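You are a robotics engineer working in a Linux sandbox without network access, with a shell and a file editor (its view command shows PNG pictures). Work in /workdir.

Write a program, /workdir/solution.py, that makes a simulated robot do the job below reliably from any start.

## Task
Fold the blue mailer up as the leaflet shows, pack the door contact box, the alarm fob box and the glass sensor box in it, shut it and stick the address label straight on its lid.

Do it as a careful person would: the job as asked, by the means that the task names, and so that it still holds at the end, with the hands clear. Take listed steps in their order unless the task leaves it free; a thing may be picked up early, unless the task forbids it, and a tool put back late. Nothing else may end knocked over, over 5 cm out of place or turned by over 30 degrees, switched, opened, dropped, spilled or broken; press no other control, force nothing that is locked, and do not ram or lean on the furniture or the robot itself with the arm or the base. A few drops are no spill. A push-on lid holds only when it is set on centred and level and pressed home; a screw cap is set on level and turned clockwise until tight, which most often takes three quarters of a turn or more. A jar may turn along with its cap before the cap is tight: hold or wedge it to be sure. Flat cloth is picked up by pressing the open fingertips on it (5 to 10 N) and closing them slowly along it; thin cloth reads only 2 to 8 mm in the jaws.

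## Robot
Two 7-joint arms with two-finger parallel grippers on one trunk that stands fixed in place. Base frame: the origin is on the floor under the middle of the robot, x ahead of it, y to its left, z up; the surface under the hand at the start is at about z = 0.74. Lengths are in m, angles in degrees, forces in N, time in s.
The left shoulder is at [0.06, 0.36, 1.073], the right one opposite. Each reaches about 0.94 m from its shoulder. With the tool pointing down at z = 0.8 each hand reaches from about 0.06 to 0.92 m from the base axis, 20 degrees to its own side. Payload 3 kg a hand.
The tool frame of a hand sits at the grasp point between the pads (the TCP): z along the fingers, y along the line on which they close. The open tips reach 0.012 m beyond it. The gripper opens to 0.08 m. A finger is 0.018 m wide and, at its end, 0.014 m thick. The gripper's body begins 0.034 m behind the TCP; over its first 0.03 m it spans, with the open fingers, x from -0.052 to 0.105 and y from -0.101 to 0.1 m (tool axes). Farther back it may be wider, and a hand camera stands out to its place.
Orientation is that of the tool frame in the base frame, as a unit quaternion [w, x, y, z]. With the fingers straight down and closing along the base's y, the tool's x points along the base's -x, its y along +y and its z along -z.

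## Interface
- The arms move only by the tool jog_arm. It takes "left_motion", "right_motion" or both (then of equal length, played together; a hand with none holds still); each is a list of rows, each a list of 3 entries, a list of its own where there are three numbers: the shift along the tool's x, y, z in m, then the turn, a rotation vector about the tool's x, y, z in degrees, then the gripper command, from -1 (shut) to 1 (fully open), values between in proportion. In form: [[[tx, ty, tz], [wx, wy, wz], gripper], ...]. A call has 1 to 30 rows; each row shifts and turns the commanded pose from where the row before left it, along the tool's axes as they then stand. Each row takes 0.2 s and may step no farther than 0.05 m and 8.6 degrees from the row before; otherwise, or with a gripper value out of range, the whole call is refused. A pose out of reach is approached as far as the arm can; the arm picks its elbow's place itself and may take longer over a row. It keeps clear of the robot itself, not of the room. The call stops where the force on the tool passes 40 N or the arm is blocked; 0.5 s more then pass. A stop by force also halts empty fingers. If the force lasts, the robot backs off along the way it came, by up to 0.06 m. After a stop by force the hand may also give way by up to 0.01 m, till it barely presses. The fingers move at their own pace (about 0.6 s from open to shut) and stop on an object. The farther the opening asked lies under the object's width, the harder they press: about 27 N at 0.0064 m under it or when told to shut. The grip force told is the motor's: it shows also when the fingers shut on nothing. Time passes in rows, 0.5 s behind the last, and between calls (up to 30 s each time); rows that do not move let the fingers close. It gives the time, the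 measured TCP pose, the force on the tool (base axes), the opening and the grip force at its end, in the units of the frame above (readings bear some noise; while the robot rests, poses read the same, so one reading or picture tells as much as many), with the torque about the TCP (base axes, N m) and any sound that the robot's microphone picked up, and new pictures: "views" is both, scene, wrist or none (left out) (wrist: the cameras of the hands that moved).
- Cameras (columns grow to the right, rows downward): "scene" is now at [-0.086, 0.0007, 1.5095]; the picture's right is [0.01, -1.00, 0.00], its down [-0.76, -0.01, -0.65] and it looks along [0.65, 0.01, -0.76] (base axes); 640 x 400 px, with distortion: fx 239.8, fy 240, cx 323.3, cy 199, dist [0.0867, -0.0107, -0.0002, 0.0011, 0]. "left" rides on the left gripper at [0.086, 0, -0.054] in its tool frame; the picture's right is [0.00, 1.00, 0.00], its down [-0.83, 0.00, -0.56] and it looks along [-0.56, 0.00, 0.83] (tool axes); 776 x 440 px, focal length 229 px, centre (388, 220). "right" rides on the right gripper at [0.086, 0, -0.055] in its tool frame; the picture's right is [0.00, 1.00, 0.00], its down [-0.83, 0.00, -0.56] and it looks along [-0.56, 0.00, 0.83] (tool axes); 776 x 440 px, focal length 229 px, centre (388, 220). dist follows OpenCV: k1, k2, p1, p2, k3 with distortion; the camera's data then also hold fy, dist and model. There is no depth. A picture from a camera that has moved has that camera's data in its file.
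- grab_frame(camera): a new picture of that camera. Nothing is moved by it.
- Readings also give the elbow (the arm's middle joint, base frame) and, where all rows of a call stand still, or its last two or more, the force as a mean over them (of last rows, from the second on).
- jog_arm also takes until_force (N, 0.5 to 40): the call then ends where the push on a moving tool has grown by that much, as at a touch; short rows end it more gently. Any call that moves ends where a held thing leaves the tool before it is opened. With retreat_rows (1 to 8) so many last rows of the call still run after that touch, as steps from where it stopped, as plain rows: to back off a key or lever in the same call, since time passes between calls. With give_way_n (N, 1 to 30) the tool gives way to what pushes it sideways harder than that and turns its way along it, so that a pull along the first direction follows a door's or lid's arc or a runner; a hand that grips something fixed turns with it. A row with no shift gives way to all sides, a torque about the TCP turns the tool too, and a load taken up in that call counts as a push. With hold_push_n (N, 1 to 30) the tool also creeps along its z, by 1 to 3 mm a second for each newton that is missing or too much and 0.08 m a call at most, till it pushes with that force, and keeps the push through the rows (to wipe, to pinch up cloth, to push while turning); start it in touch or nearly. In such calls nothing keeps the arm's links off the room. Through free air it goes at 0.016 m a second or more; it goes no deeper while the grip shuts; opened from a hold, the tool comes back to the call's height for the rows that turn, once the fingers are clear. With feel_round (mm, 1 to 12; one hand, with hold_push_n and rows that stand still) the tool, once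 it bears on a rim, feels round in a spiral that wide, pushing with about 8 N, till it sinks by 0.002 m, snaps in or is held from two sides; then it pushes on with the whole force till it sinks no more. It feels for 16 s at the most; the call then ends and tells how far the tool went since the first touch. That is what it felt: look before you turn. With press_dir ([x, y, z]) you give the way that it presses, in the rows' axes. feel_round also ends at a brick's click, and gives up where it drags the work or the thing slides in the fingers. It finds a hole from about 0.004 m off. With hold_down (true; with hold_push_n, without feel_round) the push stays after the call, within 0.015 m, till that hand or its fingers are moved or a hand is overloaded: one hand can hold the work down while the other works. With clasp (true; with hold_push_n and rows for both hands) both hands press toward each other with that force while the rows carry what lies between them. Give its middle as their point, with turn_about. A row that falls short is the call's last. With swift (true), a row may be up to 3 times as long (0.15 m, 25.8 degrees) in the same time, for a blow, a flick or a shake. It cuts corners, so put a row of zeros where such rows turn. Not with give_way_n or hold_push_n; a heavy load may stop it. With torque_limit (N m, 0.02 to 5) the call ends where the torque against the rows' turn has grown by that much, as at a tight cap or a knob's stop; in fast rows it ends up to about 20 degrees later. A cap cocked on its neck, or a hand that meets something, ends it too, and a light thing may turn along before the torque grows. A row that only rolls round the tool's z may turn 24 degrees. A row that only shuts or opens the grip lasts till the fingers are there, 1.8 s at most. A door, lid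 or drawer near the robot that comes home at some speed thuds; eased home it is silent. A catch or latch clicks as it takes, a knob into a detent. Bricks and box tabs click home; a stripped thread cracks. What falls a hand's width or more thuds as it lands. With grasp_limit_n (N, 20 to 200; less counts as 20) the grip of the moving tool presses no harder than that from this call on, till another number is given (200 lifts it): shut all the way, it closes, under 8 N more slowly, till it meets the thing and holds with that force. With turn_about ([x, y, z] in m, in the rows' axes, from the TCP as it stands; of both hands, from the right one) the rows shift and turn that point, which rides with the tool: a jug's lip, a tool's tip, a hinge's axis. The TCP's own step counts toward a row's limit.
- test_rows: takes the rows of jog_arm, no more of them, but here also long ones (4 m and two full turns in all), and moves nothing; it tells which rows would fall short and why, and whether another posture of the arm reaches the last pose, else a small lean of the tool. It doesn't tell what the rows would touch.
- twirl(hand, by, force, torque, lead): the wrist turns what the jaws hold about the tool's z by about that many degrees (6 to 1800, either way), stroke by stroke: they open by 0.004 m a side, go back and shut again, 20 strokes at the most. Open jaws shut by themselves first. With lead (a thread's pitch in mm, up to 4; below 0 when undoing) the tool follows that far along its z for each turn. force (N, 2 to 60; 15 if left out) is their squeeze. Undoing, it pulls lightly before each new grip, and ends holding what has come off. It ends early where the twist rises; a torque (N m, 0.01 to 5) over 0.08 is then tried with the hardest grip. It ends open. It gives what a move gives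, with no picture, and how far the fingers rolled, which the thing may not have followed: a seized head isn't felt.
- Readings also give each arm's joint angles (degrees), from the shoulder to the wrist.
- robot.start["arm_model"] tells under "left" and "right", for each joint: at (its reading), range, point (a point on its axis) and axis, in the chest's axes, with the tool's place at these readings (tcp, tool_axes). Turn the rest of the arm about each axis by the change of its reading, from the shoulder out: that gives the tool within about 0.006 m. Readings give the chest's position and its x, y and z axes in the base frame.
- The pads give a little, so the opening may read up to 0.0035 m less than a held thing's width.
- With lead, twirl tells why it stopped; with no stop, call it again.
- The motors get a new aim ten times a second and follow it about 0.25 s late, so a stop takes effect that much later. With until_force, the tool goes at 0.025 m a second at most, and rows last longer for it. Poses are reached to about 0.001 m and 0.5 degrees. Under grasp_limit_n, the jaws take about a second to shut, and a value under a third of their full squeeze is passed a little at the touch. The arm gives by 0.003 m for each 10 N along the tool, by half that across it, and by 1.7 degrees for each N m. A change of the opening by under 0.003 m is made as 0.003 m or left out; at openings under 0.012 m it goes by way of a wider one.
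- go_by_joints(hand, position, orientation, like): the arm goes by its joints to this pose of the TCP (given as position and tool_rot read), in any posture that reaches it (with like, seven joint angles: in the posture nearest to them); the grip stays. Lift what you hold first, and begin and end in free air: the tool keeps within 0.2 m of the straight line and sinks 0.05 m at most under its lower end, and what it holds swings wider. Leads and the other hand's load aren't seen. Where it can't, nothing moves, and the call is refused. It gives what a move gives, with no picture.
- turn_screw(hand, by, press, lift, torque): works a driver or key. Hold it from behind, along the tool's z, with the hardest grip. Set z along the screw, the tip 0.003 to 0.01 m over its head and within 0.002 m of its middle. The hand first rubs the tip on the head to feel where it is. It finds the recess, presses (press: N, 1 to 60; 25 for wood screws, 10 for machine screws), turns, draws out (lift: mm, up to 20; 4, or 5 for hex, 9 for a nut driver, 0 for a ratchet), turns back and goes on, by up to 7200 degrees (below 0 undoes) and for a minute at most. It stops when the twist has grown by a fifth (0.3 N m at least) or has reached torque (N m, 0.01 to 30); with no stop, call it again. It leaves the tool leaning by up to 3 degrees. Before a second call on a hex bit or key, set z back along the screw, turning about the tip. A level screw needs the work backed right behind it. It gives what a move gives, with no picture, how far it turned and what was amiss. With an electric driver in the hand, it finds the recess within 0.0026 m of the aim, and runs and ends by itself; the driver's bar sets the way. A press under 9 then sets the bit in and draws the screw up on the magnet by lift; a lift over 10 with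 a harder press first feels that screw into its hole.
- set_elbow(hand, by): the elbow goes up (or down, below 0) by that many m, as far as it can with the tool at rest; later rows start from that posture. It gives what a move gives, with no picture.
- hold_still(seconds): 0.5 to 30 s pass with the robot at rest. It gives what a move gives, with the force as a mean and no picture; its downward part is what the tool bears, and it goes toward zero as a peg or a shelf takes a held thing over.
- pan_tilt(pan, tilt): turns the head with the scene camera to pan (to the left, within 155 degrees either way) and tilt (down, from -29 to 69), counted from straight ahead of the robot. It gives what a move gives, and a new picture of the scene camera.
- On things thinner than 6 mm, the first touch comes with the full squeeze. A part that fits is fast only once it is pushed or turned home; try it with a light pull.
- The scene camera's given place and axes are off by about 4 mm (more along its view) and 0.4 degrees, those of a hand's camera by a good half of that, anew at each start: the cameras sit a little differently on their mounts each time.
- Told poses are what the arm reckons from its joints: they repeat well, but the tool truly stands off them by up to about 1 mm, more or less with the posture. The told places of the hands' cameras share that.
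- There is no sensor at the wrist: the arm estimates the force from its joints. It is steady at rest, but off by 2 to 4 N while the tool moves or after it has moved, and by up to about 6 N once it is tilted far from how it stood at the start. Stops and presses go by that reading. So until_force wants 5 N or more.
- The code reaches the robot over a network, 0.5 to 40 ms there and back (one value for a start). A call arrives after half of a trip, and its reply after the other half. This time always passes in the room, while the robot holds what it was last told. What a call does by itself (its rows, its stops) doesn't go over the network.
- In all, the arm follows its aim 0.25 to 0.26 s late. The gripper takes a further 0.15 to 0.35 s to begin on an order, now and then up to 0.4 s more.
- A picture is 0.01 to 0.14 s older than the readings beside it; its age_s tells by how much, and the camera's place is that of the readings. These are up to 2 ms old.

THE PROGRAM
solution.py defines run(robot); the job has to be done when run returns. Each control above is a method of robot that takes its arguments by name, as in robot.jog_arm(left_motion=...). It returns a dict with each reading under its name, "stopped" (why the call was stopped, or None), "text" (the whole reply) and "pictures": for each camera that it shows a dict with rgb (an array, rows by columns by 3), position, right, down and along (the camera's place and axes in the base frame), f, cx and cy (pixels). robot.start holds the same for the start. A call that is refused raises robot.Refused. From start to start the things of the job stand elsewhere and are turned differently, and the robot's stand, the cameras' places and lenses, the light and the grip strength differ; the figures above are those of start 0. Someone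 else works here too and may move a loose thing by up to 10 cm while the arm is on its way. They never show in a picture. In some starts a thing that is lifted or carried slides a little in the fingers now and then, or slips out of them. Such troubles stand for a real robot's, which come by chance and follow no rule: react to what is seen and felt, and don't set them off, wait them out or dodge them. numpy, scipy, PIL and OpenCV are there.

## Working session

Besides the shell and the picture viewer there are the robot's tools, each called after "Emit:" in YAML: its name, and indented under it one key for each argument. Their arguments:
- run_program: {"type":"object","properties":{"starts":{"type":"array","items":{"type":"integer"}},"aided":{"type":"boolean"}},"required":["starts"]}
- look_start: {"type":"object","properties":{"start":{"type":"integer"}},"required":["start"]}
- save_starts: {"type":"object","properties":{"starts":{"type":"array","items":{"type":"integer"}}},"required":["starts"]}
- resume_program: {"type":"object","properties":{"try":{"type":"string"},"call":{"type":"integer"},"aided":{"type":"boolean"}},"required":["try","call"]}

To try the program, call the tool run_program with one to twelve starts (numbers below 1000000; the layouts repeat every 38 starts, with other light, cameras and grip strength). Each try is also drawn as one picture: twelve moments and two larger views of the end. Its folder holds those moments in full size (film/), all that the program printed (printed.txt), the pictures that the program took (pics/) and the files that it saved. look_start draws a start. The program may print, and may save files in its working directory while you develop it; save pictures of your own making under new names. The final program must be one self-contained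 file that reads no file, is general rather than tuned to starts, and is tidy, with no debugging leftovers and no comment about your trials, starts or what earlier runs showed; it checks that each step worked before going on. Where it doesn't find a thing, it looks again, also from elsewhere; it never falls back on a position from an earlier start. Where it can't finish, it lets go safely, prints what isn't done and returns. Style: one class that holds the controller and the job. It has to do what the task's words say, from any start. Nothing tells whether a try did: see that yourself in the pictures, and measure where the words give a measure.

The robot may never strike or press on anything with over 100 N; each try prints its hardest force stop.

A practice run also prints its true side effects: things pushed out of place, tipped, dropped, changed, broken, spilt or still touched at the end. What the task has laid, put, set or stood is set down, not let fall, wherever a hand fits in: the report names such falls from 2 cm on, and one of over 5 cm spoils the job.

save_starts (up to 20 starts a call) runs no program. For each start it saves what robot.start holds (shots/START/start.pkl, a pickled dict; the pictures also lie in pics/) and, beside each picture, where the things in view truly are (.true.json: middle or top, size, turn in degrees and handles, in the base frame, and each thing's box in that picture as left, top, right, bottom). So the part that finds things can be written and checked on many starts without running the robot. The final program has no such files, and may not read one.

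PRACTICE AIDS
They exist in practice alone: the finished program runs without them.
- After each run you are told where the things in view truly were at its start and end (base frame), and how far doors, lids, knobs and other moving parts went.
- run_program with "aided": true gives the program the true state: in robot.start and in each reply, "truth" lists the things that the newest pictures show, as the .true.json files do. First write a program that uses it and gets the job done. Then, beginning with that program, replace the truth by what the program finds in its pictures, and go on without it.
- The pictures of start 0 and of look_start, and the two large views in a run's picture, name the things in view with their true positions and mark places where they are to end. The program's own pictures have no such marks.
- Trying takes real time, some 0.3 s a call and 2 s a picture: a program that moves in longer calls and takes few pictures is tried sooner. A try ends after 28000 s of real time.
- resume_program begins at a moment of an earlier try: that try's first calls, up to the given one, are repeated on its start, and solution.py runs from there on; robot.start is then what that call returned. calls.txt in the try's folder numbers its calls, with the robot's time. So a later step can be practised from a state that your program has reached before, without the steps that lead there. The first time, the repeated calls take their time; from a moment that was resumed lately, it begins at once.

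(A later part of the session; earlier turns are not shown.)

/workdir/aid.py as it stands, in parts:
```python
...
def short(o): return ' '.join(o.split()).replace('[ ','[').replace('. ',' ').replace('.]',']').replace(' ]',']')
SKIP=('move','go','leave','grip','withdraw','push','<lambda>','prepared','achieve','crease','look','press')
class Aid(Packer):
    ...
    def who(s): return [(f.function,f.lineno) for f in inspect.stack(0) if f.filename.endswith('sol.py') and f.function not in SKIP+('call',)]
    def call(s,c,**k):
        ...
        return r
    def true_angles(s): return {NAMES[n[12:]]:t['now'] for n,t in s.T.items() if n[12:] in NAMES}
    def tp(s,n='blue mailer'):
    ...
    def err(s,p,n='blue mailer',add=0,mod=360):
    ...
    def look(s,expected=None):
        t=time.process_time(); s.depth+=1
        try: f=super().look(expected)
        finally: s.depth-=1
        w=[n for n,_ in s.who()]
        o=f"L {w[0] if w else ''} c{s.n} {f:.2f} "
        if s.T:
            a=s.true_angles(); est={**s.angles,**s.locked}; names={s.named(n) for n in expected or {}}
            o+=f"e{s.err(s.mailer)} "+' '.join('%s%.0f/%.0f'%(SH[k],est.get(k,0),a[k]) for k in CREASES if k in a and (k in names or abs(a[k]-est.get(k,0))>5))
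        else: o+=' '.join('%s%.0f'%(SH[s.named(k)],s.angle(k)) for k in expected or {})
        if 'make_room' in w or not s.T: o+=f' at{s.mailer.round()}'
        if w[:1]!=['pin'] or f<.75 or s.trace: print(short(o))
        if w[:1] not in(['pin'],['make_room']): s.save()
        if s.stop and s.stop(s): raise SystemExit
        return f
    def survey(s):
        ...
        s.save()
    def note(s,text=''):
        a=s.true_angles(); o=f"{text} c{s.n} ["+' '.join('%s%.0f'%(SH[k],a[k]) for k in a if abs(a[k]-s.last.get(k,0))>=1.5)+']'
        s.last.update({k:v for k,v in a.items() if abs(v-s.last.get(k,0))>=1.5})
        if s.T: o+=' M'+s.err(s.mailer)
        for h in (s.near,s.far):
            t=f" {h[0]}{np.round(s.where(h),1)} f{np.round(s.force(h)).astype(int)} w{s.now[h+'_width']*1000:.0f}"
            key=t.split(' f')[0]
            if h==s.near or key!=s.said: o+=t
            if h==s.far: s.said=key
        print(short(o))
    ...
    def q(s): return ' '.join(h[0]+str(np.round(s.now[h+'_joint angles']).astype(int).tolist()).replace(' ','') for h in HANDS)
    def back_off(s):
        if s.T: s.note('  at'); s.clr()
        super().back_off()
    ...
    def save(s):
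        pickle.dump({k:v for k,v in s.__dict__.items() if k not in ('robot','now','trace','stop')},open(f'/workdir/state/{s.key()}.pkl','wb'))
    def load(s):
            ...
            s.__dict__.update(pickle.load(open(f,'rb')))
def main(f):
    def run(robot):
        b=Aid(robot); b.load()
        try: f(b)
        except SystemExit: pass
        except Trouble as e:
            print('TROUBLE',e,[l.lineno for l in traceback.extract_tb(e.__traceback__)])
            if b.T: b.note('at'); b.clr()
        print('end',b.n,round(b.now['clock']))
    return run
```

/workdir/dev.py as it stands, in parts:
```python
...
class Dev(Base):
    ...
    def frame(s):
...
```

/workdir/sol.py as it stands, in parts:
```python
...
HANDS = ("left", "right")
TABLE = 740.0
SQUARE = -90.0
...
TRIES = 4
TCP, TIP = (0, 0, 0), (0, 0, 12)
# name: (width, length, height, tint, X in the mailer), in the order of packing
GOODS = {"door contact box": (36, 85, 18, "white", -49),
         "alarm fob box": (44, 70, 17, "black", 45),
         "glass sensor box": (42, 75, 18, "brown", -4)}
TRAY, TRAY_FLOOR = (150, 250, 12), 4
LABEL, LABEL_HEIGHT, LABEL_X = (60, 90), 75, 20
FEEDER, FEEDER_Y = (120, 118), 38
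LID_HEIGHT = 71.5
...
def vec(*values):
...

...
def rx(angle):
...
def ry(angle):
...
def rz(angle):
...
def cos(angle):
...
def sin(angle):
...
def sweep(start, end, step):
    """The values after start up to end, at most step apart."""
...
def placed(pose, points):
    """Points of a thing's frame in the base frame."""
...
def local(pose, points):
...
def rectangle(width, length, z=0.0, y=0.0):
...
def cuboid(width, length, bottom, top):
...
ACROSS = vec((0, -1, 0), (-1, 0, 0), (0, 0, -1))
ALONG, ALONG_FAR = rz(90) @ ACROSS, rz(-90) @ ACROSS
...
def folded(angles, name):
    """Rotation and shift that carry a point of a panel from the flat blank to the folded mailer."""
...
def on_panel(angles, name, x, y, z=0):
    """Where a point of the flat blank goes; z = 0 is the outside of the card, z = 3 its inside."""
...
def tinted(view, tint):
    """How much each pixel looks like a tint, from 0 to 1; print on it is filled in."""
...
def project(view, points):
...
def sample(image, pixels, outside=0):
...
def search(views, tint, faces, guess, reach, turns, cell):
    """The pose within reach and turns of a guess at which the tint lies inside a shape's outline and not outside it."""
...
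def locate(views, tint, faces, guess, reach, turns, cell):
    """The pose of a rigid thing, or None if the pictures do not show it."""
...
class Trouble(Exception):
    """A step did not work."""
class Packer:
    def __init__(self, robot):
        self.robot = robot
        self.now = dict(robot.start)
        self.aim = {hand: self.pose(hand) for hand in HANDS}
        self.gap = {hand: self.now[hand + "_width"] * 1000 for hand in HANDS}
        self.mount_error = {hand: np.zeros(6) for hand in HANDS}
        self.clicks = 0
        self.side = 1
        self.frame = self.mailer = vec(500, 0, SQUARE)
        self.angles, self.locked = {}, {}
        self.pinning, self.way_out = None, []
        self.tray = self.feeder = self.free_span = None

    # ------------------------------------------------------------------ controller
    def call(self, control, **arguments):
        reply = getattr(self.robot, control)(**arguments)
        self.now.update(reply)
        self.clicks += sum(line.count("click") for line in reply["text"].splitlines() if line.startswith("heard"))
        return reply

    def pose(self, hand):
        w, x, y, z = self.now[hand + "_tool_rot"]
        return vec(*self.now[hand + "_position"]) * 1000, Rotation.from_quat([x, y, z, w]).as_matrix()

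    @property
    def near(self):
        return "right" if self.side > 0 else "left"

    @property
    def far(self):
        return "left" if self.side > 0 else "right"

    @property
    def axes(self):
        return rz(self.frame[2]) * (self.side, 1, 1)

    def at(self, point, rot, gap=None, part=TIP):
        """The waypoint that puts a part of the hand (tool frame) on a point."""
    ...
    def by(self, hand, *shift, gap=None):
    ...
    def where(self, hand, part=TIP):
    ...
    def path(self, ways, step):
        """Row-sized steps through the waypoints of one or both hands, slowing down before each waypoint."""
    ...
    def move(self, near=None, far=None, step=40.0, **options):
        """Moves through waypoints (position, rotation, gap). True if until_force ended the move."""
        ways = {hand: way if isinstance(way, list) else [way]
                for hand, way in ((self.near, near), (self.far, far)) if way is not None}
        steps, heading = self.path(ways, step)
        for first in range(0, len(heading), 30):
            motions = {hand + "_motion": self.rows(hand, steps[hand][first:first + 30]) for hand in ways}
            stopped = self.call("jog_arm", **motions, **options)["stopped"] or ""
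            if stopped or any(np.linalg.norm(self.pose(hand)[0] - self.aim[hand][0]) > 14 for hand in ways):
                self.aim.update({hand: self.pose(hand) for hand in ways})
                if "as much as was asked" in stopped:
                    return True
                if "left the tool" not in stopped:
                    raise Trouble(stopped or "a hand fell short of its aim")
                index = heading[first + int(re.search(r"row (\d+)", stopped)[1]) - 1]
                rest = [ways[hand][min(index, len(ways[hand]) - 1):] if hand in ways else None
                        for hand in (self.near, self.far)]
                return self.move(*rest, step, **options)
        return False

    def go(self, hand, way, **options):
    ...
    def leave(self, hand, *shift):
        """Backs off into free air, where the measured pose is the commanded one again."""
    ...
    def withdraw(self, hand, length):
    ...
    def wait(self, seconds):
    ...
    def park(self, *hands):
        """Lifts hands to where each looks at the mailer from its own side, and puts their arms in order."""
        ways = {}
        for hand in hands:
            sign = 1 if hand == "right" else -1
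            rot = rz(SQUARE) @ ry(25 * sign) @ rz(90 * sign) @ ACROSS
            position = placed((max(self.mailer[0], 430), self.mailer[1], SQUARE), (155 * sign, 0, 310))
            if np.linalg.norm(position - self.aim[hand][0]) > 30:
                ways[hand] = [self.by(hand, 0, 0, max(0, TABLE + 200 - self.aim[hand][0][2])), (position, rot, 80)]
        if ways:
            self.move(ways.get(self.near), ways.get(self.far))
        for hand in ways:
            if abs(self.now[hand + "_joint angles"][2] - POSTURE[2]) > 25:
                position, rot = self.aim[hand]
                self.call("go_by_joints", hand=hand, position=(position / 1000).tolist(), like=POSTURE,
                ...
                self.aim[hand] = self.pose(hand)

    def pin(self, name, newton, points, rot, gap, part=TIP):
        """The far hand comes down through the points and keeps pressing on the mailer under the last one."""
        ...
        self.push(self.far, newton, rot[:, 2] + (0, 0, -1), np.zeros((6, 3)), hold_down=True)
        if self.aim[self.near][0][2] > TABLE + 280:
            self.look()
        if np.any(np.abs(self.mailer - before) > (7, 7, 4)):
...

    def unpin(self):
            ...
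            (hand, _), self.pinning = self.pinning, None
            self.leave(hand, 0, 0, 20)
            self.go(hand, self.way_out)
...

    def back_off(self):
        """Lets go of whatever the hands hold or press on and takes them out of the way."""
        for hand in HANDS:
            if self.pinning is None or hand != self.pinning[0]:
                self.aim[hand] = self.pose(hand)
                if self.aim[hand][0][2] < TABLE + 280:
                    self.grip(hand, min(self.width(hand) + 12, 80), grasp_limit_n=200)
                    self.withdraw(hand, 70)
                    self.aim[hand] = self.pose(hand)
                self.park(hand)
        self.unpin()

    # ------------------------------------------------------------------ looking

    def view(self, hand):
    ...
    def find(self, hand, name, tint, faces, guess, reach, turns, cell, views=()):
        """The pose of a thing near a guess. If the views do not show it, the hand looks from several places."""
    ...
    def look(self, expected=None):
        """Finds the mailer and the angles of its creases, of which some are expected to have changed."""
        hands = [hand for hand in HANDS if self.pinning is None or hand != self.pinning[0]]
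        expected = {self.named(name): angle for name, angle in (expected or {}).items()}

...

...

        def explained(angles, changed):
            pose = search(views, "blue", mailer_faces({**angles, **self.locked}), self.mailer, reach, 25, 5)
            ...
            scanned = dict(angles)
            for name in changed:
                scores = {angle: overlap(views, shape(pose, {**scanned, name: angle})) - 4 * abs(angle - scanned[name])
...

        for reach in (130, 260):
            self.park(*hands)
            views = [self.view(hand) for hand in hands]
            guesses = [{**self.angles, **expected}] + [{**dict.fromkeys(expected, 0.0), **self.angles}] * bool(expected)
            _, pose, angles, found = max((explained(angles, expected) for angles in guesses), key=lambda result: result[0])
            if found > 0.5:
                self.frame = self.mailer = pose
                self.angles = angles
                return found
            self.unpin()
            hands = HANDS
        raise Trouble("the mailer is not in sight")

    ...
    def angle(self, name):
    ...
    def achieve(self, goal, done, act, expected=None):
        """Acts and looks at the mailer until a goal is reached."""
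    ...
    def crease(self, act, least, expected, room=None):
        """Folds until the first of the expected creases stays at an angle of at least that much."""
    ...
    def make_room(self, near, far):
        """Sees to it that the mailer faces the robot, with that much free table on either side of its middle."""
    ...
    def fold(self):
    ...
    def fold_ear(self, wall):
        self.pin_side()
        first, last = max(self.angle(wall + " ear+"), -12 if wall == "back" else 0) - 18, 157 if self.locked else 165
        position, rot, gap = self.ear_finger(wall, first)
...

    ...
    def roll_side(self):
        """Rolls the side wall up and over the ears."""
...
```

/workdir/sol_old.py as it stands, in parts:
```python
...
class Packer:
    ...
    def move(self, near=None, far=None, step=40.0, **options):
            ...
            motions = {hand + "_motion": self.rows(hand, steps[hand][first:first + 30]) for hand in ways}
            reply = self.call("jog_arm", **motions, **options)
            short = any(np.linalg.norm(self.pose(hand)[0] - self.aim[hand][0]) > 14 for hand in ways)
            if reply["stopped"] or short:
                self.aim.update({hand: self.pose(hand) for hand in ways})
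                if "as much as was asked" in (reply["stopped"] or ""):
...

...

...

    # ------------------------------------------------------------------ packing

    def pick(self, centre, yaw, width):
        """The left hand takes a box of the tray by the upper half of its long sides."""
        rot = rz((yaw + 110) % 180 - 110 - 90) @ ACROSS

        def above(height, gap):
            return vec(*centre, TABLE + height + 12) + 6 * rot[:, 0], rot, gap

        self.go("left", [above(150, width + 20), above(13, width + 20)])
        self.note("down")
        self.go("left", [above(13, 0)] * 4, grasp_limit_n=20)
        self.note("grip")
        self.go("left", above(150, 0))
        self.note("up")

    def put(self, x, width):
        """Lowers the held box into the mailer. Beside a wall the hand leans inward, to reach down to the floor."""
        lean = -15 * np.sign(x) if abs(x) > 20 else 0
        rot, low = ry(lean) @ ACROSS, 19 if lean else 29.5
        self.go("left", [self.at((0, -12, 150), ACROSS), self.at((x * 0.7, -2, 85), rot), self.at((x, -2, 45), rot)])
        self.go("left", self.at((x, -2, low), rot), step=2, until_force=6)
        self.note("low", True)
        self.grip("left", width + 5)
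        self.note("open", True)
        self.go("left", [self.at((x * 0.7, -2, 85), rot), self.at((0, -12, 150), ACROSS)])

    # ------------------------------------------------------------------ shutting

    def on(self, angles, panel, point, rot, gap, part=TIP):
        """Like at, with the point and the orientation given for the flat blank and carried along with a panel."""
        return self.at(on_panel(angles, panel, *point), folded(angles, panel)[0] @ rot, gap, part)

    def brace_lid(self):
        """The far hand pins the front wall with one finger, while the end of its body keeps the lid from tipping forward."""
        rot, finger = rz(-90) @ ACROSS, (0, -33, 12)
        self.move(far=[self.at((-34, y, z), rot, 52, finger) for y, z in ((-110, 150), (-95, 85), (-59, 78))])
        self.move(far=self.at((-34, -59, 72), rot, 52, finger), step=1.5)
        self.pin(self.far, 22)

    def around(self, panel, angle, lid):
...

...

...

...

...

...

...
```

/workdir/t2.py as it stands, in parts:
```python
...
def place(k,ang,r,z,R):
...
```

View /workdir/m0.png

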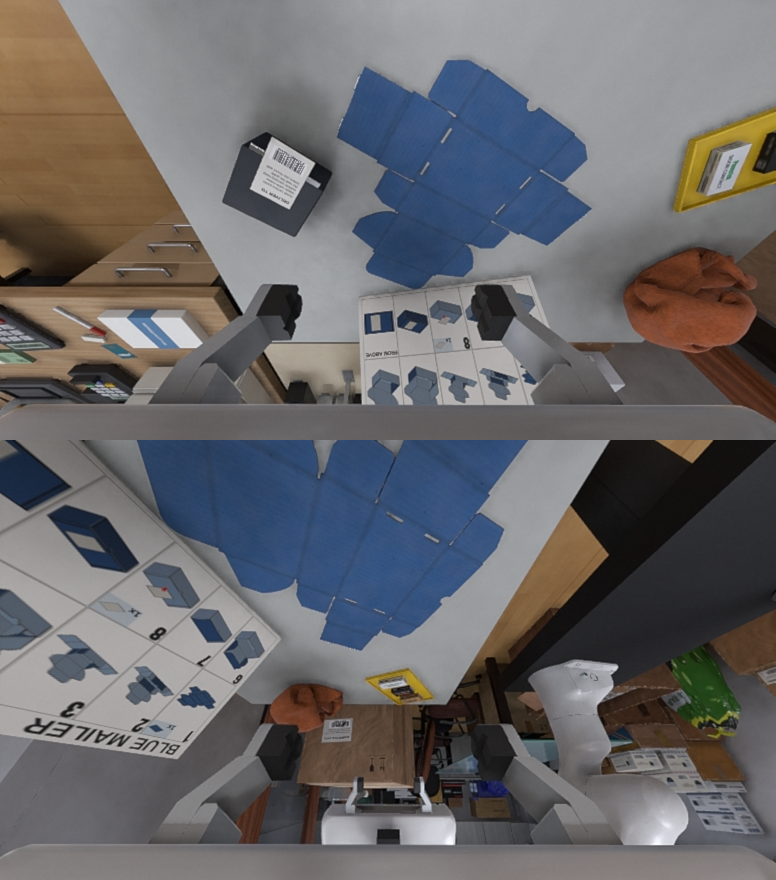

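```bash
cd /workdir; cat > ed.py <<'E'
def edit(*pairs,add='',f='sol.py'):
    s=open(f).read()
    for a,b in zip(pairs[::2],pairs[1::2]):
        assert s.count(a)==1,(s.count(a),a)
        s=s.replace(a,b)
    open(f,'w').write(s+add)
def swap(name,new,f='sol.py',indent='    '):
    import re
    s=open(f).read()
    m=re.search(r'^%sdef %s\(.*?(?=^%s(?:def |@|# ---|class )|^def |^class |\Z)'%(indent,name,indent),s,re.S|re.M); assert m,name
    tail=m.group(0)[len(m.group(0).rstrip('\n')):]
    open(f,'w').write(s[:m.start()]+(new.strip('\n')+tail if new.strip() else '')+s[m.end():])
E
python - <<'E'
from ed import *
edit('''max(self.angle(wall + " ear+"), -12 if wall == "back" else 0) - 18''','''max(self.angle(wall + " ear+") - 30, -30)''',
'''        self.tray = self.feeder = self.free_span = None
''','''        self.holding, self.taken_at = None, None
        self.tray = self.feeder = self.free_span = None
        self.views = []
''',
'''        reply = getattr(self.robot, control)(**arguments)
''','''        try:
            reply = getattr(self.robot, control)(**arguments)
        except self.robot.Refused as refusal:
            self.aim = {hand: self.pose(hand) for hand in HANDS}
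            raise Trouble(str(refusal)) from refusal
''',
'''        hands = [hand for hand in HANDS if self.pinning is None or hand != self.pinning[0]]
''','',
'''            self.park(*hands)
            views = [self.view(hand) for hand in hands]
            guesses = [{**self.angles, **expected}] + [{**dict.fromkeys(expected, 0.0), **self.angles}] * bool(expected)
            _, pose, angles, found = max((explained(angles, expected) for angles in guesses), key=lambda result: result[0])
            if found > 0.5:
                self.frame = self.mailer = pose
                self.angles = angles
                return found
            self.unpin()
            hands = HANDS
''','''            self.park(*self.free_hands)
            views = [self.view(hand) for hand in self.free_hands]
            score, pose, angles, found = explained({**self.angles, **expected})
            if expected:
                unchanged = explained({**dict.fromkeys(expected, 0.0), **self.angles})
                if unchanged[0] > score + 150:
                    score, pose, angles, found = unchanged
            if found > 0.5:
                self.frame = self.mailer = pose
                self.angles, self.views = angles, views
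                return found
            self.unpin()
''',
'def explained(angles, changed):','def explained(angles):','for name in changed:','for name in expected:',
'''    @property
    def axes(self):''','''    @property
    def free_hands(self):
        return [hand for hand in HANDS if hand not in (self.holding, self.pinning and self.pinning[0])]

    @property
    def axes(self):''',
'(position, rot, 80)]\n        if ways','(position, rot, 0 if hand == self.holding else 80)]\n        if ways',
'''"white", -49),''','''"white", 49),''','''"black", 45),''','''"black", -45),''','''"brown", -4)}''','''"brown", 4)}''',
'LABEL, LABEL_HEIGHT, LABEL_X = (60, 90), 75, 20','LABEL, LABEL_HEIGHT = (60, 90), 75',
'''        if self.aim[self.near][0][2] > TABLE + 280:
            self.look()''','''        if self.aim[self.near][0][2] > TABLE + 280 and not self.holding:
            self.look()''',
add='''
    # ------------------------------------------------------------------ packing

    def approach(self, hand, name, tint, faces, guess, reach, turns, point):
        """Finds a thing and brings a hand to a point of its frame; a close look from there must confirm the place."""
        pose = self.find(hand, name, tint, faces, guess, reach, turns, 2.5)
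        for _ in range(TRIES):
            self.frame = before = pose
            self.go(hand, self.at(point, ACROSS, 80))
            self.frame = pose = self.find(hand, name, tint, faces, before, 110, 40, 2.5, [self.view(hand)])
            if np.linalg.norm((pose - before)[:2]) < 15 and self.aim[hand][0][2] < TABLE + 280:
                return
        raise Trouble(name + " does not stay in sight")

    def pack(self):
        self.side = -1
        self.make_room(260, 260)
        for name in GOODS:
            self.achieve("pack the " + name, lambda: self.is_packed(name), lambda: self.load(name))

    def is_packed(self, name):
        width, length, height, tint, _ = GOODS[name]
        grid = placed(self.mailer, np.stack(np.meshgrid(np.arange(-78, 79, 2), np.arange(-50, 51, 2), 3 + height), -1)[:, :, 0])
        return max(4 * sample(tinted(view, tint), project(view, grid)).sum() for view in self.views) > 0.45 * width * length

    def load(self, name):
        if not self.holding:
            self.pick(name)
        self.put(name)

    def check_grip(self, name):
        if abs(self.width(self.near) - GOODS[name][0] + 1.5) > 4:
            self.holding = None
            raise Trouble(f"the {name} is not in the hand")

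    def pick(self, name):
        """Takes a box by the upper half of its long sides."""
        width, length, height, tint, _ = GOODS[name]
        faces = cuboid(width, length, TRAY_FLOOR, TRAY_FLOOR + height)
        self.approach(self.near, "the " + name, tint, faces, vec(*self.tray[:2], SQUARE - 20), 200, 90, (0, 40, 120))
        self.move([self.at((0, -6, z), ACROSS, width + 20) for z in (60, 32)])
        if self.move(self.at((0, -6, 13), ACROSS), step=4, until_force=8):
            raise Trouble(f"a finger has met something beside the {name}")
        self.grip(self.near, 0, grasp_limit_n=20)
        self.holding, self.taken_at = self.near, self.aim[self.near]
        self.check_grip(name)
        self.move(self.at((0, -6, 110), ACROSS))
        self.check_grip(name)

    def put(self, name):
        """Lowers the held box into the mailer. Beside a wall the hand leans inward, to reach down to the floor."""
        width, *_, x = GOODS[name]
        lean = -15 * np.sign(x) if abs(x) > 20 else 0
        rot, low = ry(lean) @ ACROSS, 19 if lean else 29.5
        self.frame = self.mailer
        self.move([self.at((260, -25, 115), ACROSS), self.at((0, -15, 115), ACROSS)])
        self.check_grip(name)
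        self.look()
        self.move(self.at((0.7 * x, -2, 92), rot))
        self.move([self.at((x, -2, z), rot) for z in (50, low)], step=4, until_force=7)
        if self.where(self.near)[2] > low + 12:
            raise Trouble(f"the {name} has met something on its way down")
        self.holding = None
        self.grip(self.near, width + 5)
        self.move([self.at((0.7 * x, -2, 85), rot), self.at((0, -15, 150), ACROSS)], grasp_limit_n=200)

    # ------------------------------------------------------------------ shutting

    def shut(self):
        for self.side in (1, -1):
            self.crease(self.fold_wing, 78, {"wing+": 89, "lid": -22}, (260, 260))
        self.crease(self.bend_flap, 42, {"flap": 55, "lid": -30})
        self.crease(self.tuck, 55, {"lid": 90, "flap": 90})
        self.crease(self.press_lid, 87, {"lid": 90, "flap": 90})

    def on(self, angles, panel, point, rot, gap, part=TIP):
        """Like at, with the point and the orientation given for the flat blank and carried along with a panel."""
        return self.at(on_panel(angles, panel, *point), folded(angles, panel)[0] @ rot, gap, part)

    def around(self, panel, angle):
        """The near hand with one finger on the outside of a wing or the flap, the other one behind the lid."""
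        if panel == "flap":
            hinge, out, rot = vec(40, 244.6, 1.5), vec(0, 1, 0), rx(-90) @ ALONG
            reach = np.interp(angle, [90, 150], [50, 42])
        else:
            hinge, out, rot = vec(82, 202, 1.5), vec(1, 0, 0), rz(18) @ ry(90) @ ACROSS
            reach = np.interp(angle, [90, 155], [46, 35])
        up = vec(0, 0, 1)
        normal = out * sin(angle) - up * cos(angle)
        tip = hinge + reach * (out * cos(angle) + up * sin(angle)) + normal * (1.5 + np.abs(normal @ rot) @ (9, 7, 0))
        gap = 62 if angle < 100 else tip[2] - 7 + np.interp(angle, [100, 135], [20, 0])
        return self.on({"back": 88, "lid": self.angle("lid")}, "lid", tip, rot, gap, (0, gap / 2 + 7, 12))

    def squeeze(self, panel, last):
        """Folds a wing or the flap toward the lid."""
        first = self.angle(panel) - 22
        position, rot, gap = self.around(panel, first)
        self.move([(position - depth * rot[:, 2], rot, gap) for depth in (75, 0)])
        self.move([self.around(panel, a) for a in sweep(first, last, 6)])

    def fold_wing(self):
        # One finger pins the front wall, while the end of the hand's body keeps the lid from tipping forward.
        self.pin("front", 22, [(-34, -110, 150), (-34, -95, 88), (-34, -59, 78)], ALONG_FAR, 52, (0, -33, 12))
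        self.squeeze("wing+", 156)
        self.wait(2)
        self.move([self.around("wing+", a) for a in sweep(156, 75, 8)])
        self.move(self.by(self.near, 60, 0, 20))
        self.unpin()

    def pin_corner(self):
        self.pin("corner", 26, [(-160, -40, 150), (-90, -40, 80)], ry(-40) @ ALONG_FAR, 6, (9, 0, 12))

    def bend_flap(self):
        """Breaks the flap's crease; while the lid leans back, its own crease takes the moment."""
        def grip(lid, flap, gap=0, y=288):
            return self.on({"back": 88, "lid": lid, "flap": flap}, "flap", (40, y, 1.5), rx(-90) @ ALONG, gap, TCP)

        self.pin_corner()
        lid, flap = self.angle("lid"), self.angle("flap")
        self.move([self.at((120, 130, 330), ALONG, 60)] + [grip(lid, flap, 60, y) for y in (350, 288)])
        self.grip(self.near, 0)
        if not 1 < self.width(self.near) < 6:
            raise Trouble("the flap is not between the fingers")
        self.move([grip(np.interp(a, [flap, 90], [lid, -68]), a) for a in sweep(flap, 110, 5)])
        self.wait(2)
        self.move([grip(np.interp(a, [53, 110], [-20, -68]), a) for a in sweep(110, 53, 4)])
        self.grip(self.near, 50)
        self.move([grip(-20, 53, 50, 350), self.at((120, 40, 310), ALONG)])

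    def ridge(self, slope, flap, gap=None):
        """The near hand astride the flap's crease, with the lid at this slope and the flap squeezed to this angle."""
        angles = {"back": 90, "lid": 90 - slope, "flap": flap}
        rot = rx(np.interp(slope, [0, 33, 120], [6, 15, -22])) @ ALONG
        touch = on_panel(angles, "lid", 25, 244.6 - 36)
        if gap is None:
            normal = folded(angles, "flap")[0][:, 2]
            gap = (touch - on_panel(angles, "flap", 25, 244.6)) @ normal / abs(rot[:, 1] @ normal)
        return self.at(touch, rot, gap, (0, np.sign(rot[1, 1]) * gap / 2, 12))

    def tuck(self):
        """Brings the lid down with the flap squeezed under it, and lets the flap spring out behind the front wall."""
        def squeezed(slope):
            return self.ridge(slope, np.interp(slope, [33, 120], [122, 150]))

        self.pin_corner()
        self.squeeze("flap", 160)
        self.move([squeezed(slope) for slope in sweep(92 - self.angle("lid"), 62, 5)])
        self.unpin()
        self.move([squeezed(slope) for slope in sweep(62, 22, 3)])
        self.move([self.ridge(22, 0, gap) for gap in (45, 55, 65, 78)])
        self.move([self.ridge(slope, 0, 78) for slope in sweep(22, 4, 2)])
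        self.move(self.ridge(-2, 0, 78), step=1, until_force=15)
        self.leave(self.near, 0, 0, 70)

    def press(self, x, y, rot, gap):
        """Presses on the lid where it should be when it is shut."""
        self.move([self.at((x, y, z), rot, gap) for z in (LID_HEIGHT + 20 + 100 * cos(self.angle("lid")), LID_HEIGHT + 6)], step=20)
        self.move([self.at((x, y, LID_HEIGHT - 3.5), rot, gap)] * 3, step=2)
        self.move(self.at((x, y, LID_HEIGHT + 20), rot, gap))

    def press_lid(self):
        self.press(0, -35, ACROSS, 30)

    # ------------------------------------------------------------------ labelling

    def label(self):
        self.side = 1
        self.achieve("stick the label on", lambda: self.label_on_lid() is not None, self.stick_label)
        self.frame = self.label_on_lid()
        for gap in (0, 46):
            self.press(0, 0, ALONG, gap)
        self.look({"lid": 90})
        self.crease(self.press_lid, 87, {"lid": 90, "flap": 90})

    def label_on_lid(self):
        return locate(self.views, "white", [rectangle(*LABEL, LID_HEIGHT)], self.mailer, 50, 30, 2.5)

    def pad(self, y, z, gap):
        """The near hand, leaning toward the robot, with the inner edge of its front fingertip at this place."""
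        return self.at((0, y, z), rx(35) @ ALONG, gap, (0, -np.sign(ALONG[1, 1]) * gap / 2, 12))

    def take_label(self):
        """Lifts the end that overhangs the feeder, pinches it and peels the label off."""
        guess = vec(*placed(self.feeder, (0, -FEEDER_Y, 0))[:2], self.feeder[2])
        self.approach(self.near, "the label", "white", [rectangle(*LABEL, LABEL_HEIGHT)], guess, 130, 40, (0, -40, 190))
        self.move([self.at((0, -90, 170), ALONG, 48), self.pad(-66, 100, 48), self.pad(-55, 61, 48), self.pad(-36, 61, 48)])
        self.move([self.pad(-35, 70, 44), self.pad(-32, 82, 40), self.pad(-26, 92, 36)], step=3)
        self.move([self.pad(-26, 92, gap) for gap in (30, 24, 18, 12, 6, 0, 0, 0)])
        self.holding, self.taken_at = self.near, self.aim[self.near]
        self.move([self.pad(-22, 104, 0), self.pad(-10, 132, 0), self.pad(0, 170, 0)], step=4)

    def stick_label(self):
        def laying(slope):
            return self.pad(45 - 59.5 * cos(slope) - 20 * sin(35), LID_HEIGHT + 59.5 * sin(slope) + 20 * cos(35), 0)

        if not self.holding:
            self.take_label()
        self.look()
        self.pin("lid", 12, [(-150, 0, 160), (-68, 0, 80)], ry(-45) @ ALONG_FAR, 0, (9, 0, 12))
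        self.move([self.pad(0, 175, 0)])
        self.move([laying(slope) for slope in [57, *sweep(57, 0, 4)]], step=5)
        self.holding = None
        y, z = self.where(self.near)[1:]
        self.move([self.pad(y, z, gap) for gap in (6, 12, 18, 24, 24)])
        self.move([self.pad(y - 14, z + 8, 24), self.pad(y - 35, z + 12, 24)], step=2)
        self.move(self.pad(y - 40, z + 70, 24))
        self.park(self.near)
        self.unpin()

    # ------------------------------------------------------------------ the job

    def run(self):
        steps = [("find the things", self.survey), ("fold the mailer", self.fold), ("pack the boxes", self.pack),
                 ("shut the mailer", self.shut), ("label the lid", self.label)]
        for index, (_, step) in enumerate(steps):
            try:
                step()
            except Trouble as trouble:
                print(f"Stopped: {trouble}. Not done: " + ", ".join(goal for goal, _ in steps[index:]))
                self.give_up()
                return
        print("The mailer is folded, packed, shut and labelled.")

    def give_up(self):
        """Puts back what a hand still holds and takes both hands away."""
        try:
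            if self.holding:
                hand, (position, rot) = self.holding, self.taken_at
                self.go(hand, [self.by(hand, 0, 0, 100), (position + (0, 0, 150), rot, None), (position + (0, 0, 25), rot, None)])
                self.go(hand, (position, rot, None), step=4, until_force=7)
                self.holding = None
            self.back_off()
        except Trouble as trouble:
            print("The hands could not get clear:", trouble)


def run(robot):
    Packer(robot).run()
''')
swap('back_off','''
    def back_off(self):
        """Lets go of the mailer and takes the hands out of the way; a box or the label stays in the hand."""
        for hand in HANDS:
            if self.pinning is None or hand != self.pinning[0]:
                self.aim[hand] = self.pose(hand)
                if self.aim[hand][0][2] < TABLE + 280:
                    if hand != self.holding:
                        self.grip(hand, min(self.width(hand) + 12, 80), grasp_limit_n=200)
                    self.withdraw(hand, 70)
                    self.aim[hand] = self.pose(hand)
                self.park(hand)
        self.unpin()
''')
edit('''        if w[:1] not in(['pin'],['make_room']): s.save()''','''        if w[:1] not in(['pin'],['make_room'],['put']): s.save()''',
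'''    def note(s,text=''):''','''    def approach(s,hand,name,*a):
        super().approach(hand,name,*a); n=name[4:].replace('label','address label')
        if s.T: print(short(f"A {n[:5]} c{s.n} {s.frame.round()} e{s.err(s.frame,n,0 if 'label' in n else 90,180)}"))
    def things(s):
        if s.T: print(short(' '.join(f"{n[:4]}{local(s.tp(),vec(*s.T[n]['centre'])*1000).round()}{(s.T[n]['yaw']-s.tp()[2]+45)%90-45:+.0f}/{s.T[n]['tilt']}" for n in [*GOODS,'address label'] if n in s.T)))
    def note(s,text=''):''',
"SKIP=('move',","SKIP=('move','check_grip',",
"        print('end',b.n","        b.things(); print('end',b.n",f='aid.py')
E
cat > solution.py <<'E'
import sys; sys.path.insert(0,'/workdir')
from aid import *
@main
def run(b):
    b.survey(); b.fold(); b.pack(); b.shut(); b.label()
E
python -c "import aid"
```

```text
(no output)
```

Emit:
run_program:
  starts: [37,24]
  aided: true

```text
start 37: the program ran to its end; ended at 489 s after 164 calls; force stops 0; side effects: post box right inner is still touched; picture: runs/066_start37/film.png
truly, at the start (base frame, m): blue mailer middle [0.575, -0.014, 0.741], turned -118.0 degrees; door contact box middle [0.558, 0.391, 0.753], turned 24.0 degrees; blue mailer inside top [0.578, -0.016, 0.743], turned -118.0 degrees; alarm fob box middle [0.522, 0.46, 0.752], turned 27.0 degrees; glass sensor box middle [0.487, 0.53, 0.753], turned 30.0 degrees; address label middle [0.544, -0.32, 0.815], turned -125.0 degrees; yellow pick tray middle [0.522, 0.46, 0.746], turned 27.0 degrees; blue mailer right outer wall middle [0.514, -0.128, 0.741], turned to -0.0 degrees (shut 90.0, open 0.0); blue mailer right wall top middle [0.496, -0.162, 0.741], turned to 0.0 degrees (shut 90.0, open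 0.0); blue mailer right front ear middle [0.438, -0.073, 0.741], turned to -0.0 degrees (shut 90.0, open 0.0); blue mailer right inner wall middle [0.478, -0.196, 0.741], turned to 0.0 degrees (shut 90.0, open 0.0); blue mailer right back ear middle [0.602, -0.161, 0.741], turned to 0.0 degrees (shut 90.0, open 0.0); blue mailer front wall middle [0.492, 0.03, 0.741], turned to 0.0 degrees (shut 90.0, open 0.0); blue mailer back wall middle [0.658, -0.059, 0.741], turned to -0.0 degrees (shut 90.0, open 0.0); blue mailer right lid wing middle [0.689, -0.198, 0.741], turned to 0.0 degrees (shut 90.0, open 0.0); blue mailer left front ear middle [0.547, 0.132, 0.741], turned to -0.0 degrees (shut 90.0, open 0.0)
truly, at the end (base frame, m): blue mailer middle [0.502, 0.002, 0.742], turned -93.0 degrees; door contact box middle [0.558, 0.391, 0.753], turned 24.0 degrees; blue mailer inside top [0.506, 0.001, 0.743], turned -93.0 degrees; alarm fob box middle [0.522, 0.46, 0.752], turned 27.0 degrees; glass sensor box middle [0.487, 0.53, 0.753], turned 30.0 degrees; address label middle [0.544, -0.32, 0.815], turned -125.0 degrees; blue mailer right inner wall middle [0.491, -0.204, 0.741], turned to 0.2 degrees (shut 90.0, open 0.0); blue mailer left inner wall middle [0.508, 0.106, 0.814], turned to 70.8 degrees (shut 90.0, open 0.0); blue mailer right wall top middle [0.493, -0.166, 0.741], turned to -0.0 degrees (shut 90.0, open 0.0); blue mailer left wall top middle [0.509, 0.14, 0.8], turned to 40.1 degrees (shut 90.0, open 0.0); blue mailer left front ear middle [0.471, 0.093, 0.778], turned to 89.9 degrees (shut 90.0, open 0.0); blue mailer left back ear middle [0.545, 0.091, 0.779], turned to 87.3 degrees (shut 90.0, open 0.0); blue mailer left outer wall middle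 [0.508, 0.117, 0.769], turned to 50.8 degrees (shut 90.0, open 0.0); blue mailer right outer wall middle [0.495, -0.127, 0.742], turned to -0.2 degrees (shut 90.0, open 0.0); blue mailer left lid wing middle [0.606, 0.105, 0.862], turned to -4.1 degrees (shut 90.0, open 0.0); blue mailer front wall middle [0.44, 0.005, 0.777], turned to 84.8 degrees (shut 90.0, open 0.0)
truly, parts that move: blue mailer right outer wall turns from 90 (shut) to 0 (open) degrees: -0 at the start, -4.8 to 1.1 on the way, -0.2 at the end; blue mailer right wall top turns from 90 (shut) to 0 (open) degrees: 0 at the start, -0.1 to 1.4 on the way, -0 at the end; blue mailer right front ear turns from 90 (shut) to 0 (open) degrees: -0 at the start, -28.7 to -0 on the way, -12.5 at the end; blue mailer right inner wall turns from 90 (shut) to 0 (open) degrees: 0 at the start, 0 to 2.1 on the way, 0.2 at the end; blue mailer right back ear turns from 90 (shut) to 0 (open) degrees: 0 at the start, -37.6 to 1.2 on the way, -13 at the end; blue mailer front wall turns from 90 (shut) to 0 (open) degrees: 0 at the start, 0 to 147.5 on the way, 84.8 at the end; blue mailer back wall turns from 90 (shut) to 0 (open) degrees: -0 at the start, -0 to 88.2 on the way, 81.6 at the end; blue mailer right lid wing turns from 90 (shut) to 0 (open) degrees: 0 at the start, 0 to 0.3 on the way, 0.3 at the end
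survey c7 [574 -14 -118] e[0.3 -0.8 -0] tray[-5 -1.5 -0.6] lab[-0.7 0.9 -0.6]
L fold c30 1.00 e[0.1 -1.3 0.4] F9/9 Rf-0/0 Lf-1/0
L fold c53 0.96 e[-0.1 -0.6 0.4] F84/84 Rf-10/-13 Lf-0/-13
L make_room c62 0.98 e[-0.1 -0.5 0.2] Lf-0/-12 at[490 10 -90]
Could not fold the crease back at this try: a hand fell short of its aim
at c76 [Rf-12 F85 Lf-12 Lw60] M[-0.9 -3.7 -0] l[101.6 207.9 35.7] f[-1 -1 -1] w3 r[-61 198.1 10.6] f[0 -1 -1] w0
   ~ l.tip+/Lw -0, l.tip-/Lw -0 l[7,56,9,77,28,66,-9] r[28,50,-4,92,30,35,-88]
L fold c84 0.97 e[-0.6 -1.2 0.3] B5/0 L-8/-0 Rb-5/0 Rw-3/0 Lf-0/-12 Lb-6/0 Lw25/31
L fold c110 0.94 e[0.6 -0.3 -0.3] B82/-0 L-18/-17 Rb-16/-16 Rw-2/0 Lf-0/-12 Lb-17/-16 Lw-4/-4
L fold c120 0.97 e[0.4 0.6 -0.1] B66/66 Lf-0/-12 Lb91/92
L fold c128 0.96 e[0.7 -0.3 -0.1] F70/70 Lf91/95
L fold c133 0.97 e[0.6 -0.6 -0] F85/85
L fold c139 0.96 e[0.8 -0.6 -0.2] B79/78
Could not fold the crease outer- at this try: a hand fell short of its aim
at c162 [Rb-13 B82 Lf90 Lo89 Lt73 Li82 L-19 Lb91 Lw-4] M[-0.2 -0.7 -0.2] l[80.1 1.1 29.6] f[0 -10 32] w34 r[-224.8 -0.6 4.7] f[0 0 21] w51
   ~ l.body/Lo 2, l.body/Lt 0, l.body/Li 0, l.tip+/Lo 2, l.tip-/Li 1, r.tip+/tab 3, r.tip+/Ri -0, r.tip-/tab 3, r.tip-/Ri 0 l[44,28,-10,131,13,21,20] r[23,26,-4,140,-26,21,-43]
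TROUBLE a hand fell short of its aim [89, 5, 716, 661, 647, 76, 526, 469, 449, 441]
at c164 [Lo51 Lt40 Li71 Lb87] M[-0.2 -0.7 -0.2] l[82.8 -0.2 85.4] f[2 0 -1] w46 r[-224.8 -0.7 4.7] f[0 0 20] w51
   ~ r.tip+/tab 3, r.tip+/Ri 0, r.tip-/tab 3, r.tip-/Ri 0 l[46,20,-13,132,9,28,22] r[23,26,-4,140,-26,21,-43]
door[-391 36 13]+27/0 alar[-458 -4 12]+30/0 glas[-526 -43 13]+33/0 addr[319 59 75]-32/0
end 164 489

start 24: the program ran to its end; ended at 490 s after 175 calls; force stops 1, the hardest at 45 N; side effects: none; picture: runs/066_start24/film.png
truly, at the start (base frame, m): blue mailer middle [0.391, 0.045, 0.741], turned -113.0 degrees; door contact box middle [0.44, 0.562, 0.753], turned -155.0 degrees; blue mailer inside top [0.395, 0.043, 0.743], turned -113.0 degrees; alarm fob box middle [0.477, 0.494, 0.752], turned -152.0 degrees; glass sensor box middle [0.514, 0.425, 0.753], turned -148.0 degrees; address label middle [0.465, -0.282, 0.815], turned -75.0 degrees; yellow pick tray middle [0.477, 0.494, 0.746], turned -152.0 degrees; blue mailer back wall middle [0.478, 0.008, 0.741], turned to -0.0 degrees (shut 90.0, open 0.0); blue mailer left back ear middle [0.521, 0.116, 0.741], turned to 0.0 degrees (shut 90.0, open 0.0); blue mailer lid middle [0.564, -0.027, 0.741], turned to -0.0 degrees (shut 90.0, open 0.0); blue mailer left lid wing middle [0.606, 0.073, 0.741], turned to 0.0 degrees (shut 90.0, open 0.0); blue mailer left outer wall middle [0.44, 0.164, 0.741], turned to -0.0 degrees (shut 90.0, open 0.0); blue mailer right back ear middle [0.432, -0.099, 0.741], turned to 0.0 degrees (shut 90.0, open 0.0); blue mailer left wall top middle [0.455, 0.2, 0.741], turned to 0.0 degrees (shut 90.0, open 0.0); blue mailer left inner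 wall middle [0.47, 0.235, 0.741], turned to 0.0 degrees (shut 90.0, open 0.0); blue mailer right lid wing middle [0.522, -0.128, 0.741], turned to 0.0 degrees (shut 90.0, open 0.0)
truly, at the end (base frame, m): blue mailer middle [0.483, 0.054, 0.741], turned -91.0 degrees; door contact box middle [0.44, 0.562, 0.753], turned -155.0 degrees; blue mailer inside top [0.487, 0.054, 0.743], turned -91.0 degrees; alarm fob box middle [0.477, 0.494, 0.752], turned -152.0 degrees; glass sensor box middle [0.514, 0.425, 0.753], turned -148.0 degrees; address label middle [0.465, -0.282, 0.815], turned -75.0 degrees; blue mailer right lid wing middle [0.581, -0.057, 0.861], turned to 0.4 degrees (shut 90.0, open 0.0); blue mailer left inner wall middle [0.486, 0.183, 0.833], turned to 63.7 degrees (shut 90.0, open 0.0); blue mailer left lid wing middle [0.588, 0.16, 0.86], turned to -4.2 degrees (shut 90.0, open 0.0); blue mailer tuck flap middle [0.628, 0.051, 0.939], turned to 0.1 degrees (shut 90.0, open 0.0); blue mailer left wall top middle [0.486, 0.196, 0.798], turned to 1.3 degrees (shut 90.0, open 0.0); blue mailer lid middle [0.584, 0.052, 0.861], turned to -18.8 degrees (shut 90.0, open 0.0); blue mailer left back ear middle [0.525, 0.144, 0.78], turned to 88.4 degrees (shut 90.0, open 0.0); blue mailer left front ear middle [0.449, 0.142, 0.778], turned to 95.8 degrees (shut 90.0, open 0.0); blue mailer left outer wall middle [0.486, 0.171, 0.769], turned to 49.7 degrees (shut 90.0, open 0.0); blue mailer right back ear middle [0.552, -0.063, 0.774], turned to -12.8 degrees (shut 90.0, open 0.0)
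truly, parts that move: blue mailer back wall turns from 90 (shut) to 0 (open) degrees: -0 at the start, -0 to 88 on the way, 79.7 at the end; blue mailer left back ear turns from 90 (shut) to 0 (open) degrees: 0 at the start, -35.9 to 164.6 on the way, 88.4 at the end; blue mailer lid turns from 90 (shut) to 0 (open) degrees: -0 at the start, -29.7 to 11 on the way, -18.8 at the end; blue mailer left lid wing turns from 90 (shut) to 0 (open) degrees: 0 at the start, -27 to 60.6 on the way, -4.2 at the end; blue mailer left outer wall turns from 90 (shut) to 0 (open) degrees: -0 at the start, -0.2 to 92 on the way, 49.7 at the end; blue mailer right back ear turns from 90 (shut) to 0 (open) degrees: 0 at the start, -35.9 to 1.3 on the way, -12.8 at the end; blue mailer left wall top turns from 90 (shut) to 0 (open) degrees: 0 at the start, -1.8 to 14.4 on the way, 1.3 at the end; blue mailer left inner wall turns from 90 (shut) to 0 (open) degrees: 0 at the start, 0 to 121.2 on the way, 63.7 at the end
/-15 Rw-2/0 Lb-16/-15 Lw-4/-4
L make_room c78 0.98 e[0.1 -0.3 0.2] at[476 57 -90]
L fold c92 0.98 e[1.2 0.1 0.5] B65/66 Lb91/92
L fold c101 0.98 e[2 -0 0] F71/71 Lf91/96
L fold c106 0.96 e[1.9 0.4 0.2] F84/85
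L fold c111 0.99 e[2.1 -0.5 -0.1] B80/80
Could not fold the crease outer- at this try: stopped in row 6 (left hand): the force on the tool passed its limit at 45 N (the readings are from after the stop); the commanded pose is now the measured one
at c121 [B80 Lb99 L-19 Lw-4 Lo92 Rb-13 Lt-2 Li121 Lf107 F84 Rf-12] M[-0.8 -1.5 -0.1] l[71.6 3.2 54] f[5 -9 26] w41 r[-223.7 2 5.1] f[-2 0 4] w51
   ~ l.tip+/Lo -0, l.tip+/Lt 4, l.tip-/Li -0, r.tip+/tab 3, r.tip+/Ri 1, r.tip-/tab 3, r.tip-/Ri 0 l[29,19,1,141,25,16,4] r[33,27,-7,138,-20,22,-45]
L fold c129 0.99 e[-0.7 0.4 -0.4] F85/84 B79/80 Lo49/50 Lt56/1 Li8/64 Lf91/96 Lb92/88
Could not fold the crease outer- at this try: the finger has missed the edge of the card
at c136 [Lb88 Lo50 Lt1 Li64 Lf96] M[0.5 -0.1 -0.5] l[246.1 -0.2 1] f[-1 0 1] w0 r[-223.9 1.7 4.5] f[-1 -4 22] w51
   ~ l.body/Lo 4, l.body/Lt -0, l.body/Li -0, l.tip+/tab 1, l.tip-/tab 1, r.tip+/tab 3, r.tip+/Ri -0, r.tip-/tab 3, r.tip-/Ri -0 l[16,25,-6,146,14,10,-5] r[32,26,-6,138,-20,22,-43]
L fold c145 0.98 e[-0.3 0.3 -0.4] F84/84 B78/80 Lo48/50 Lt59/1 Li5/64 Lf91/96 Lb92/88
Could not fold the crease outer- at this try: the finger has missed the edge of the card
at c152 [] M[0.5 -0.4 -0.7] l[245.4 -0.3 0.5] f[-1 2 -1] w0 r[-223.6 2.1 4.6] f[-3 -5 21] w51
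   ~ l.body/Lo 4, l.body/Lt -0, l.body/Li -0, l.tip+/tab 0, l.tip-/tab 0, r.tip+/tab 3, r.tip+/Ri -0, r.tip-/tab 3, r.tip-/Ri -0 l[8,24,0,147,1,9,6] r[31,26,-5,138,-21,22,-43]
L fold c160 0.96 e[-0 0.1 -0.4] F92/84 B79/80 Lo48/50 Lt57/1 Li5/64 Lf91/96 Lb92/88
Could not fold the crease outer- at this try: the finger has missed the edge of the card
at c167 [] M[0.4 -0.3 -0.6] l[246.8 0.3 1.2] f[1 1 0] w0 r[-224.6 1.8 4.9] f[-3 -4 21] w49
   ~ l.body/Lt -0, l.body/Li -0, l.tip+/tab 1, l.tip-/tab 1, r.tip+/tab 3, r.tip+/Ri 0, r.tip-/tab 3, r.tip-/Ri 0 l[10,24,-2,147,3,9,4] r[30,26,-5,138,-22,23,-42]
L fold c175 0.97 e[0.2 0.1 -0.4] F88/84 B78/80 Lo48/50 Lt61/1 Li3/64 Lf91/96 Lb92/88
TROUBLE could not fold the crease outer- [89, 5, 716, 661, 650]
at c175 [] M[0.2 0.1 -0.4] l[149.9 -3.2 299.1] f[0 -2 -2] w80 r[-148.7 4.1 299.4] f[0 0 -1] w77
   ~  l[33,-19,-20,144,24,50,-91] r[32,-12,-6,138,30,46,-84]
door[-507 -52 13]+26/0 alar[-440 -14 12]+29/0 glas[-371 25 13]+33/0 addr[336 -12 75]+16/0
end 175 490
```

```bash
cd /workdir; python - <<'E'
from ed import *
edit('''            stopped = self.call("jog_arm", **motions, **options)["stopped"] or ""
            if stopped or any(np.linalg.norm(self.pose(hand)[0] - self.aim[hand][0]) > 14 for hand in ways):
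''','''            reply = self.call("jog_arm", **motions, **options)
            stopped = reply["stopped"] or ""
            if stopped or "out of reach" in reply["text"]:
''','"a hand fell short of its aim"','"a pose is out of reach"','self.leave(hand, 0, 0, 20)','self.leave(hand, 0, 0, 28)')
edit('''    def true_angles(s):''','''    chunk=0
    def move(s,near=None,far=None,step=40.,**o):
        w=s.who() if s.chunk else []
        if w and w[0][0] in s.trace and far is None and isinstance(near,list) and len(near)>1 and not o:
            k=1 if len(near)<10 else s.chunk
            for i in range(0,len(near),k): super().move(near[i:i+k],None,step)
            return False
        return super().move(near,far,step,**o)
    def true_angles(s):''',
"'trace','stop')","'trace','stop','chunk')",
"""        b=Aid(robot); b.load()
""","""        b=Aid(robot); b.load(); out=sys.stdout
        if quiet: sys.stdout=open('log.txt','w',buffering=1)
""","def main(f):","def main(f,quiet=False):",
"round(b.now['clock']))\n","round(b.now['clock'])); sys.stdout=out\n",f='aid.py')
E
cat > solution.py <<'E'
import sys; sys.path.insert(0,'/workdir')
from aid import *
@main
def run(b):
    b.trace=('roll_side','peel','latch'); b.chunk=7
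    b.roll_side()
E
grep -n "L fold c111" runs/066_start24/printed.txt; sed -n 110,113p runs/066_start24/calls.txt; head -8 runs/066_start24/printed.txt
```

```text
9:L fold c111 0.99 e[2.1 -0.5 -0.1] B80/80
110 327.6 s jog_arm
111 327.7 s grab_frame
112 333.9 s jog_arm
113 336.7 s jog_arm
survey c6 [391 45 -113] e[0.6 -0.3 0.4] tray[2.2 1.4 0.6] lab[0.5 -0.1 -0.5]
L fold c28 0.97 e[0.5 -0.3 0.4] F89/84 Rf-14/-12 Lf-13/-12
L make_room c36 0.99 e[0.2 0 0.1] at[371 40 -90]
L fold c67 0.95 e[2.3 -0.8 0.2] B82/-0 L-19/-17 Rb-12/-15 Rw-2/0 Lb-16/-15 Lw-4/-4
L make_room c78 0.98 e[0.1 -0.3 0.2] at[476 57 -90]
L fold c92 0.98 e[1.2 0.1 0.5] B65/66 Lb91/92
L fold c101 0.98 e[2 -0 0] F71/71 Lf91/96
L fold c106 0.96 e[1.9 0.4 0.2] F84/85
```

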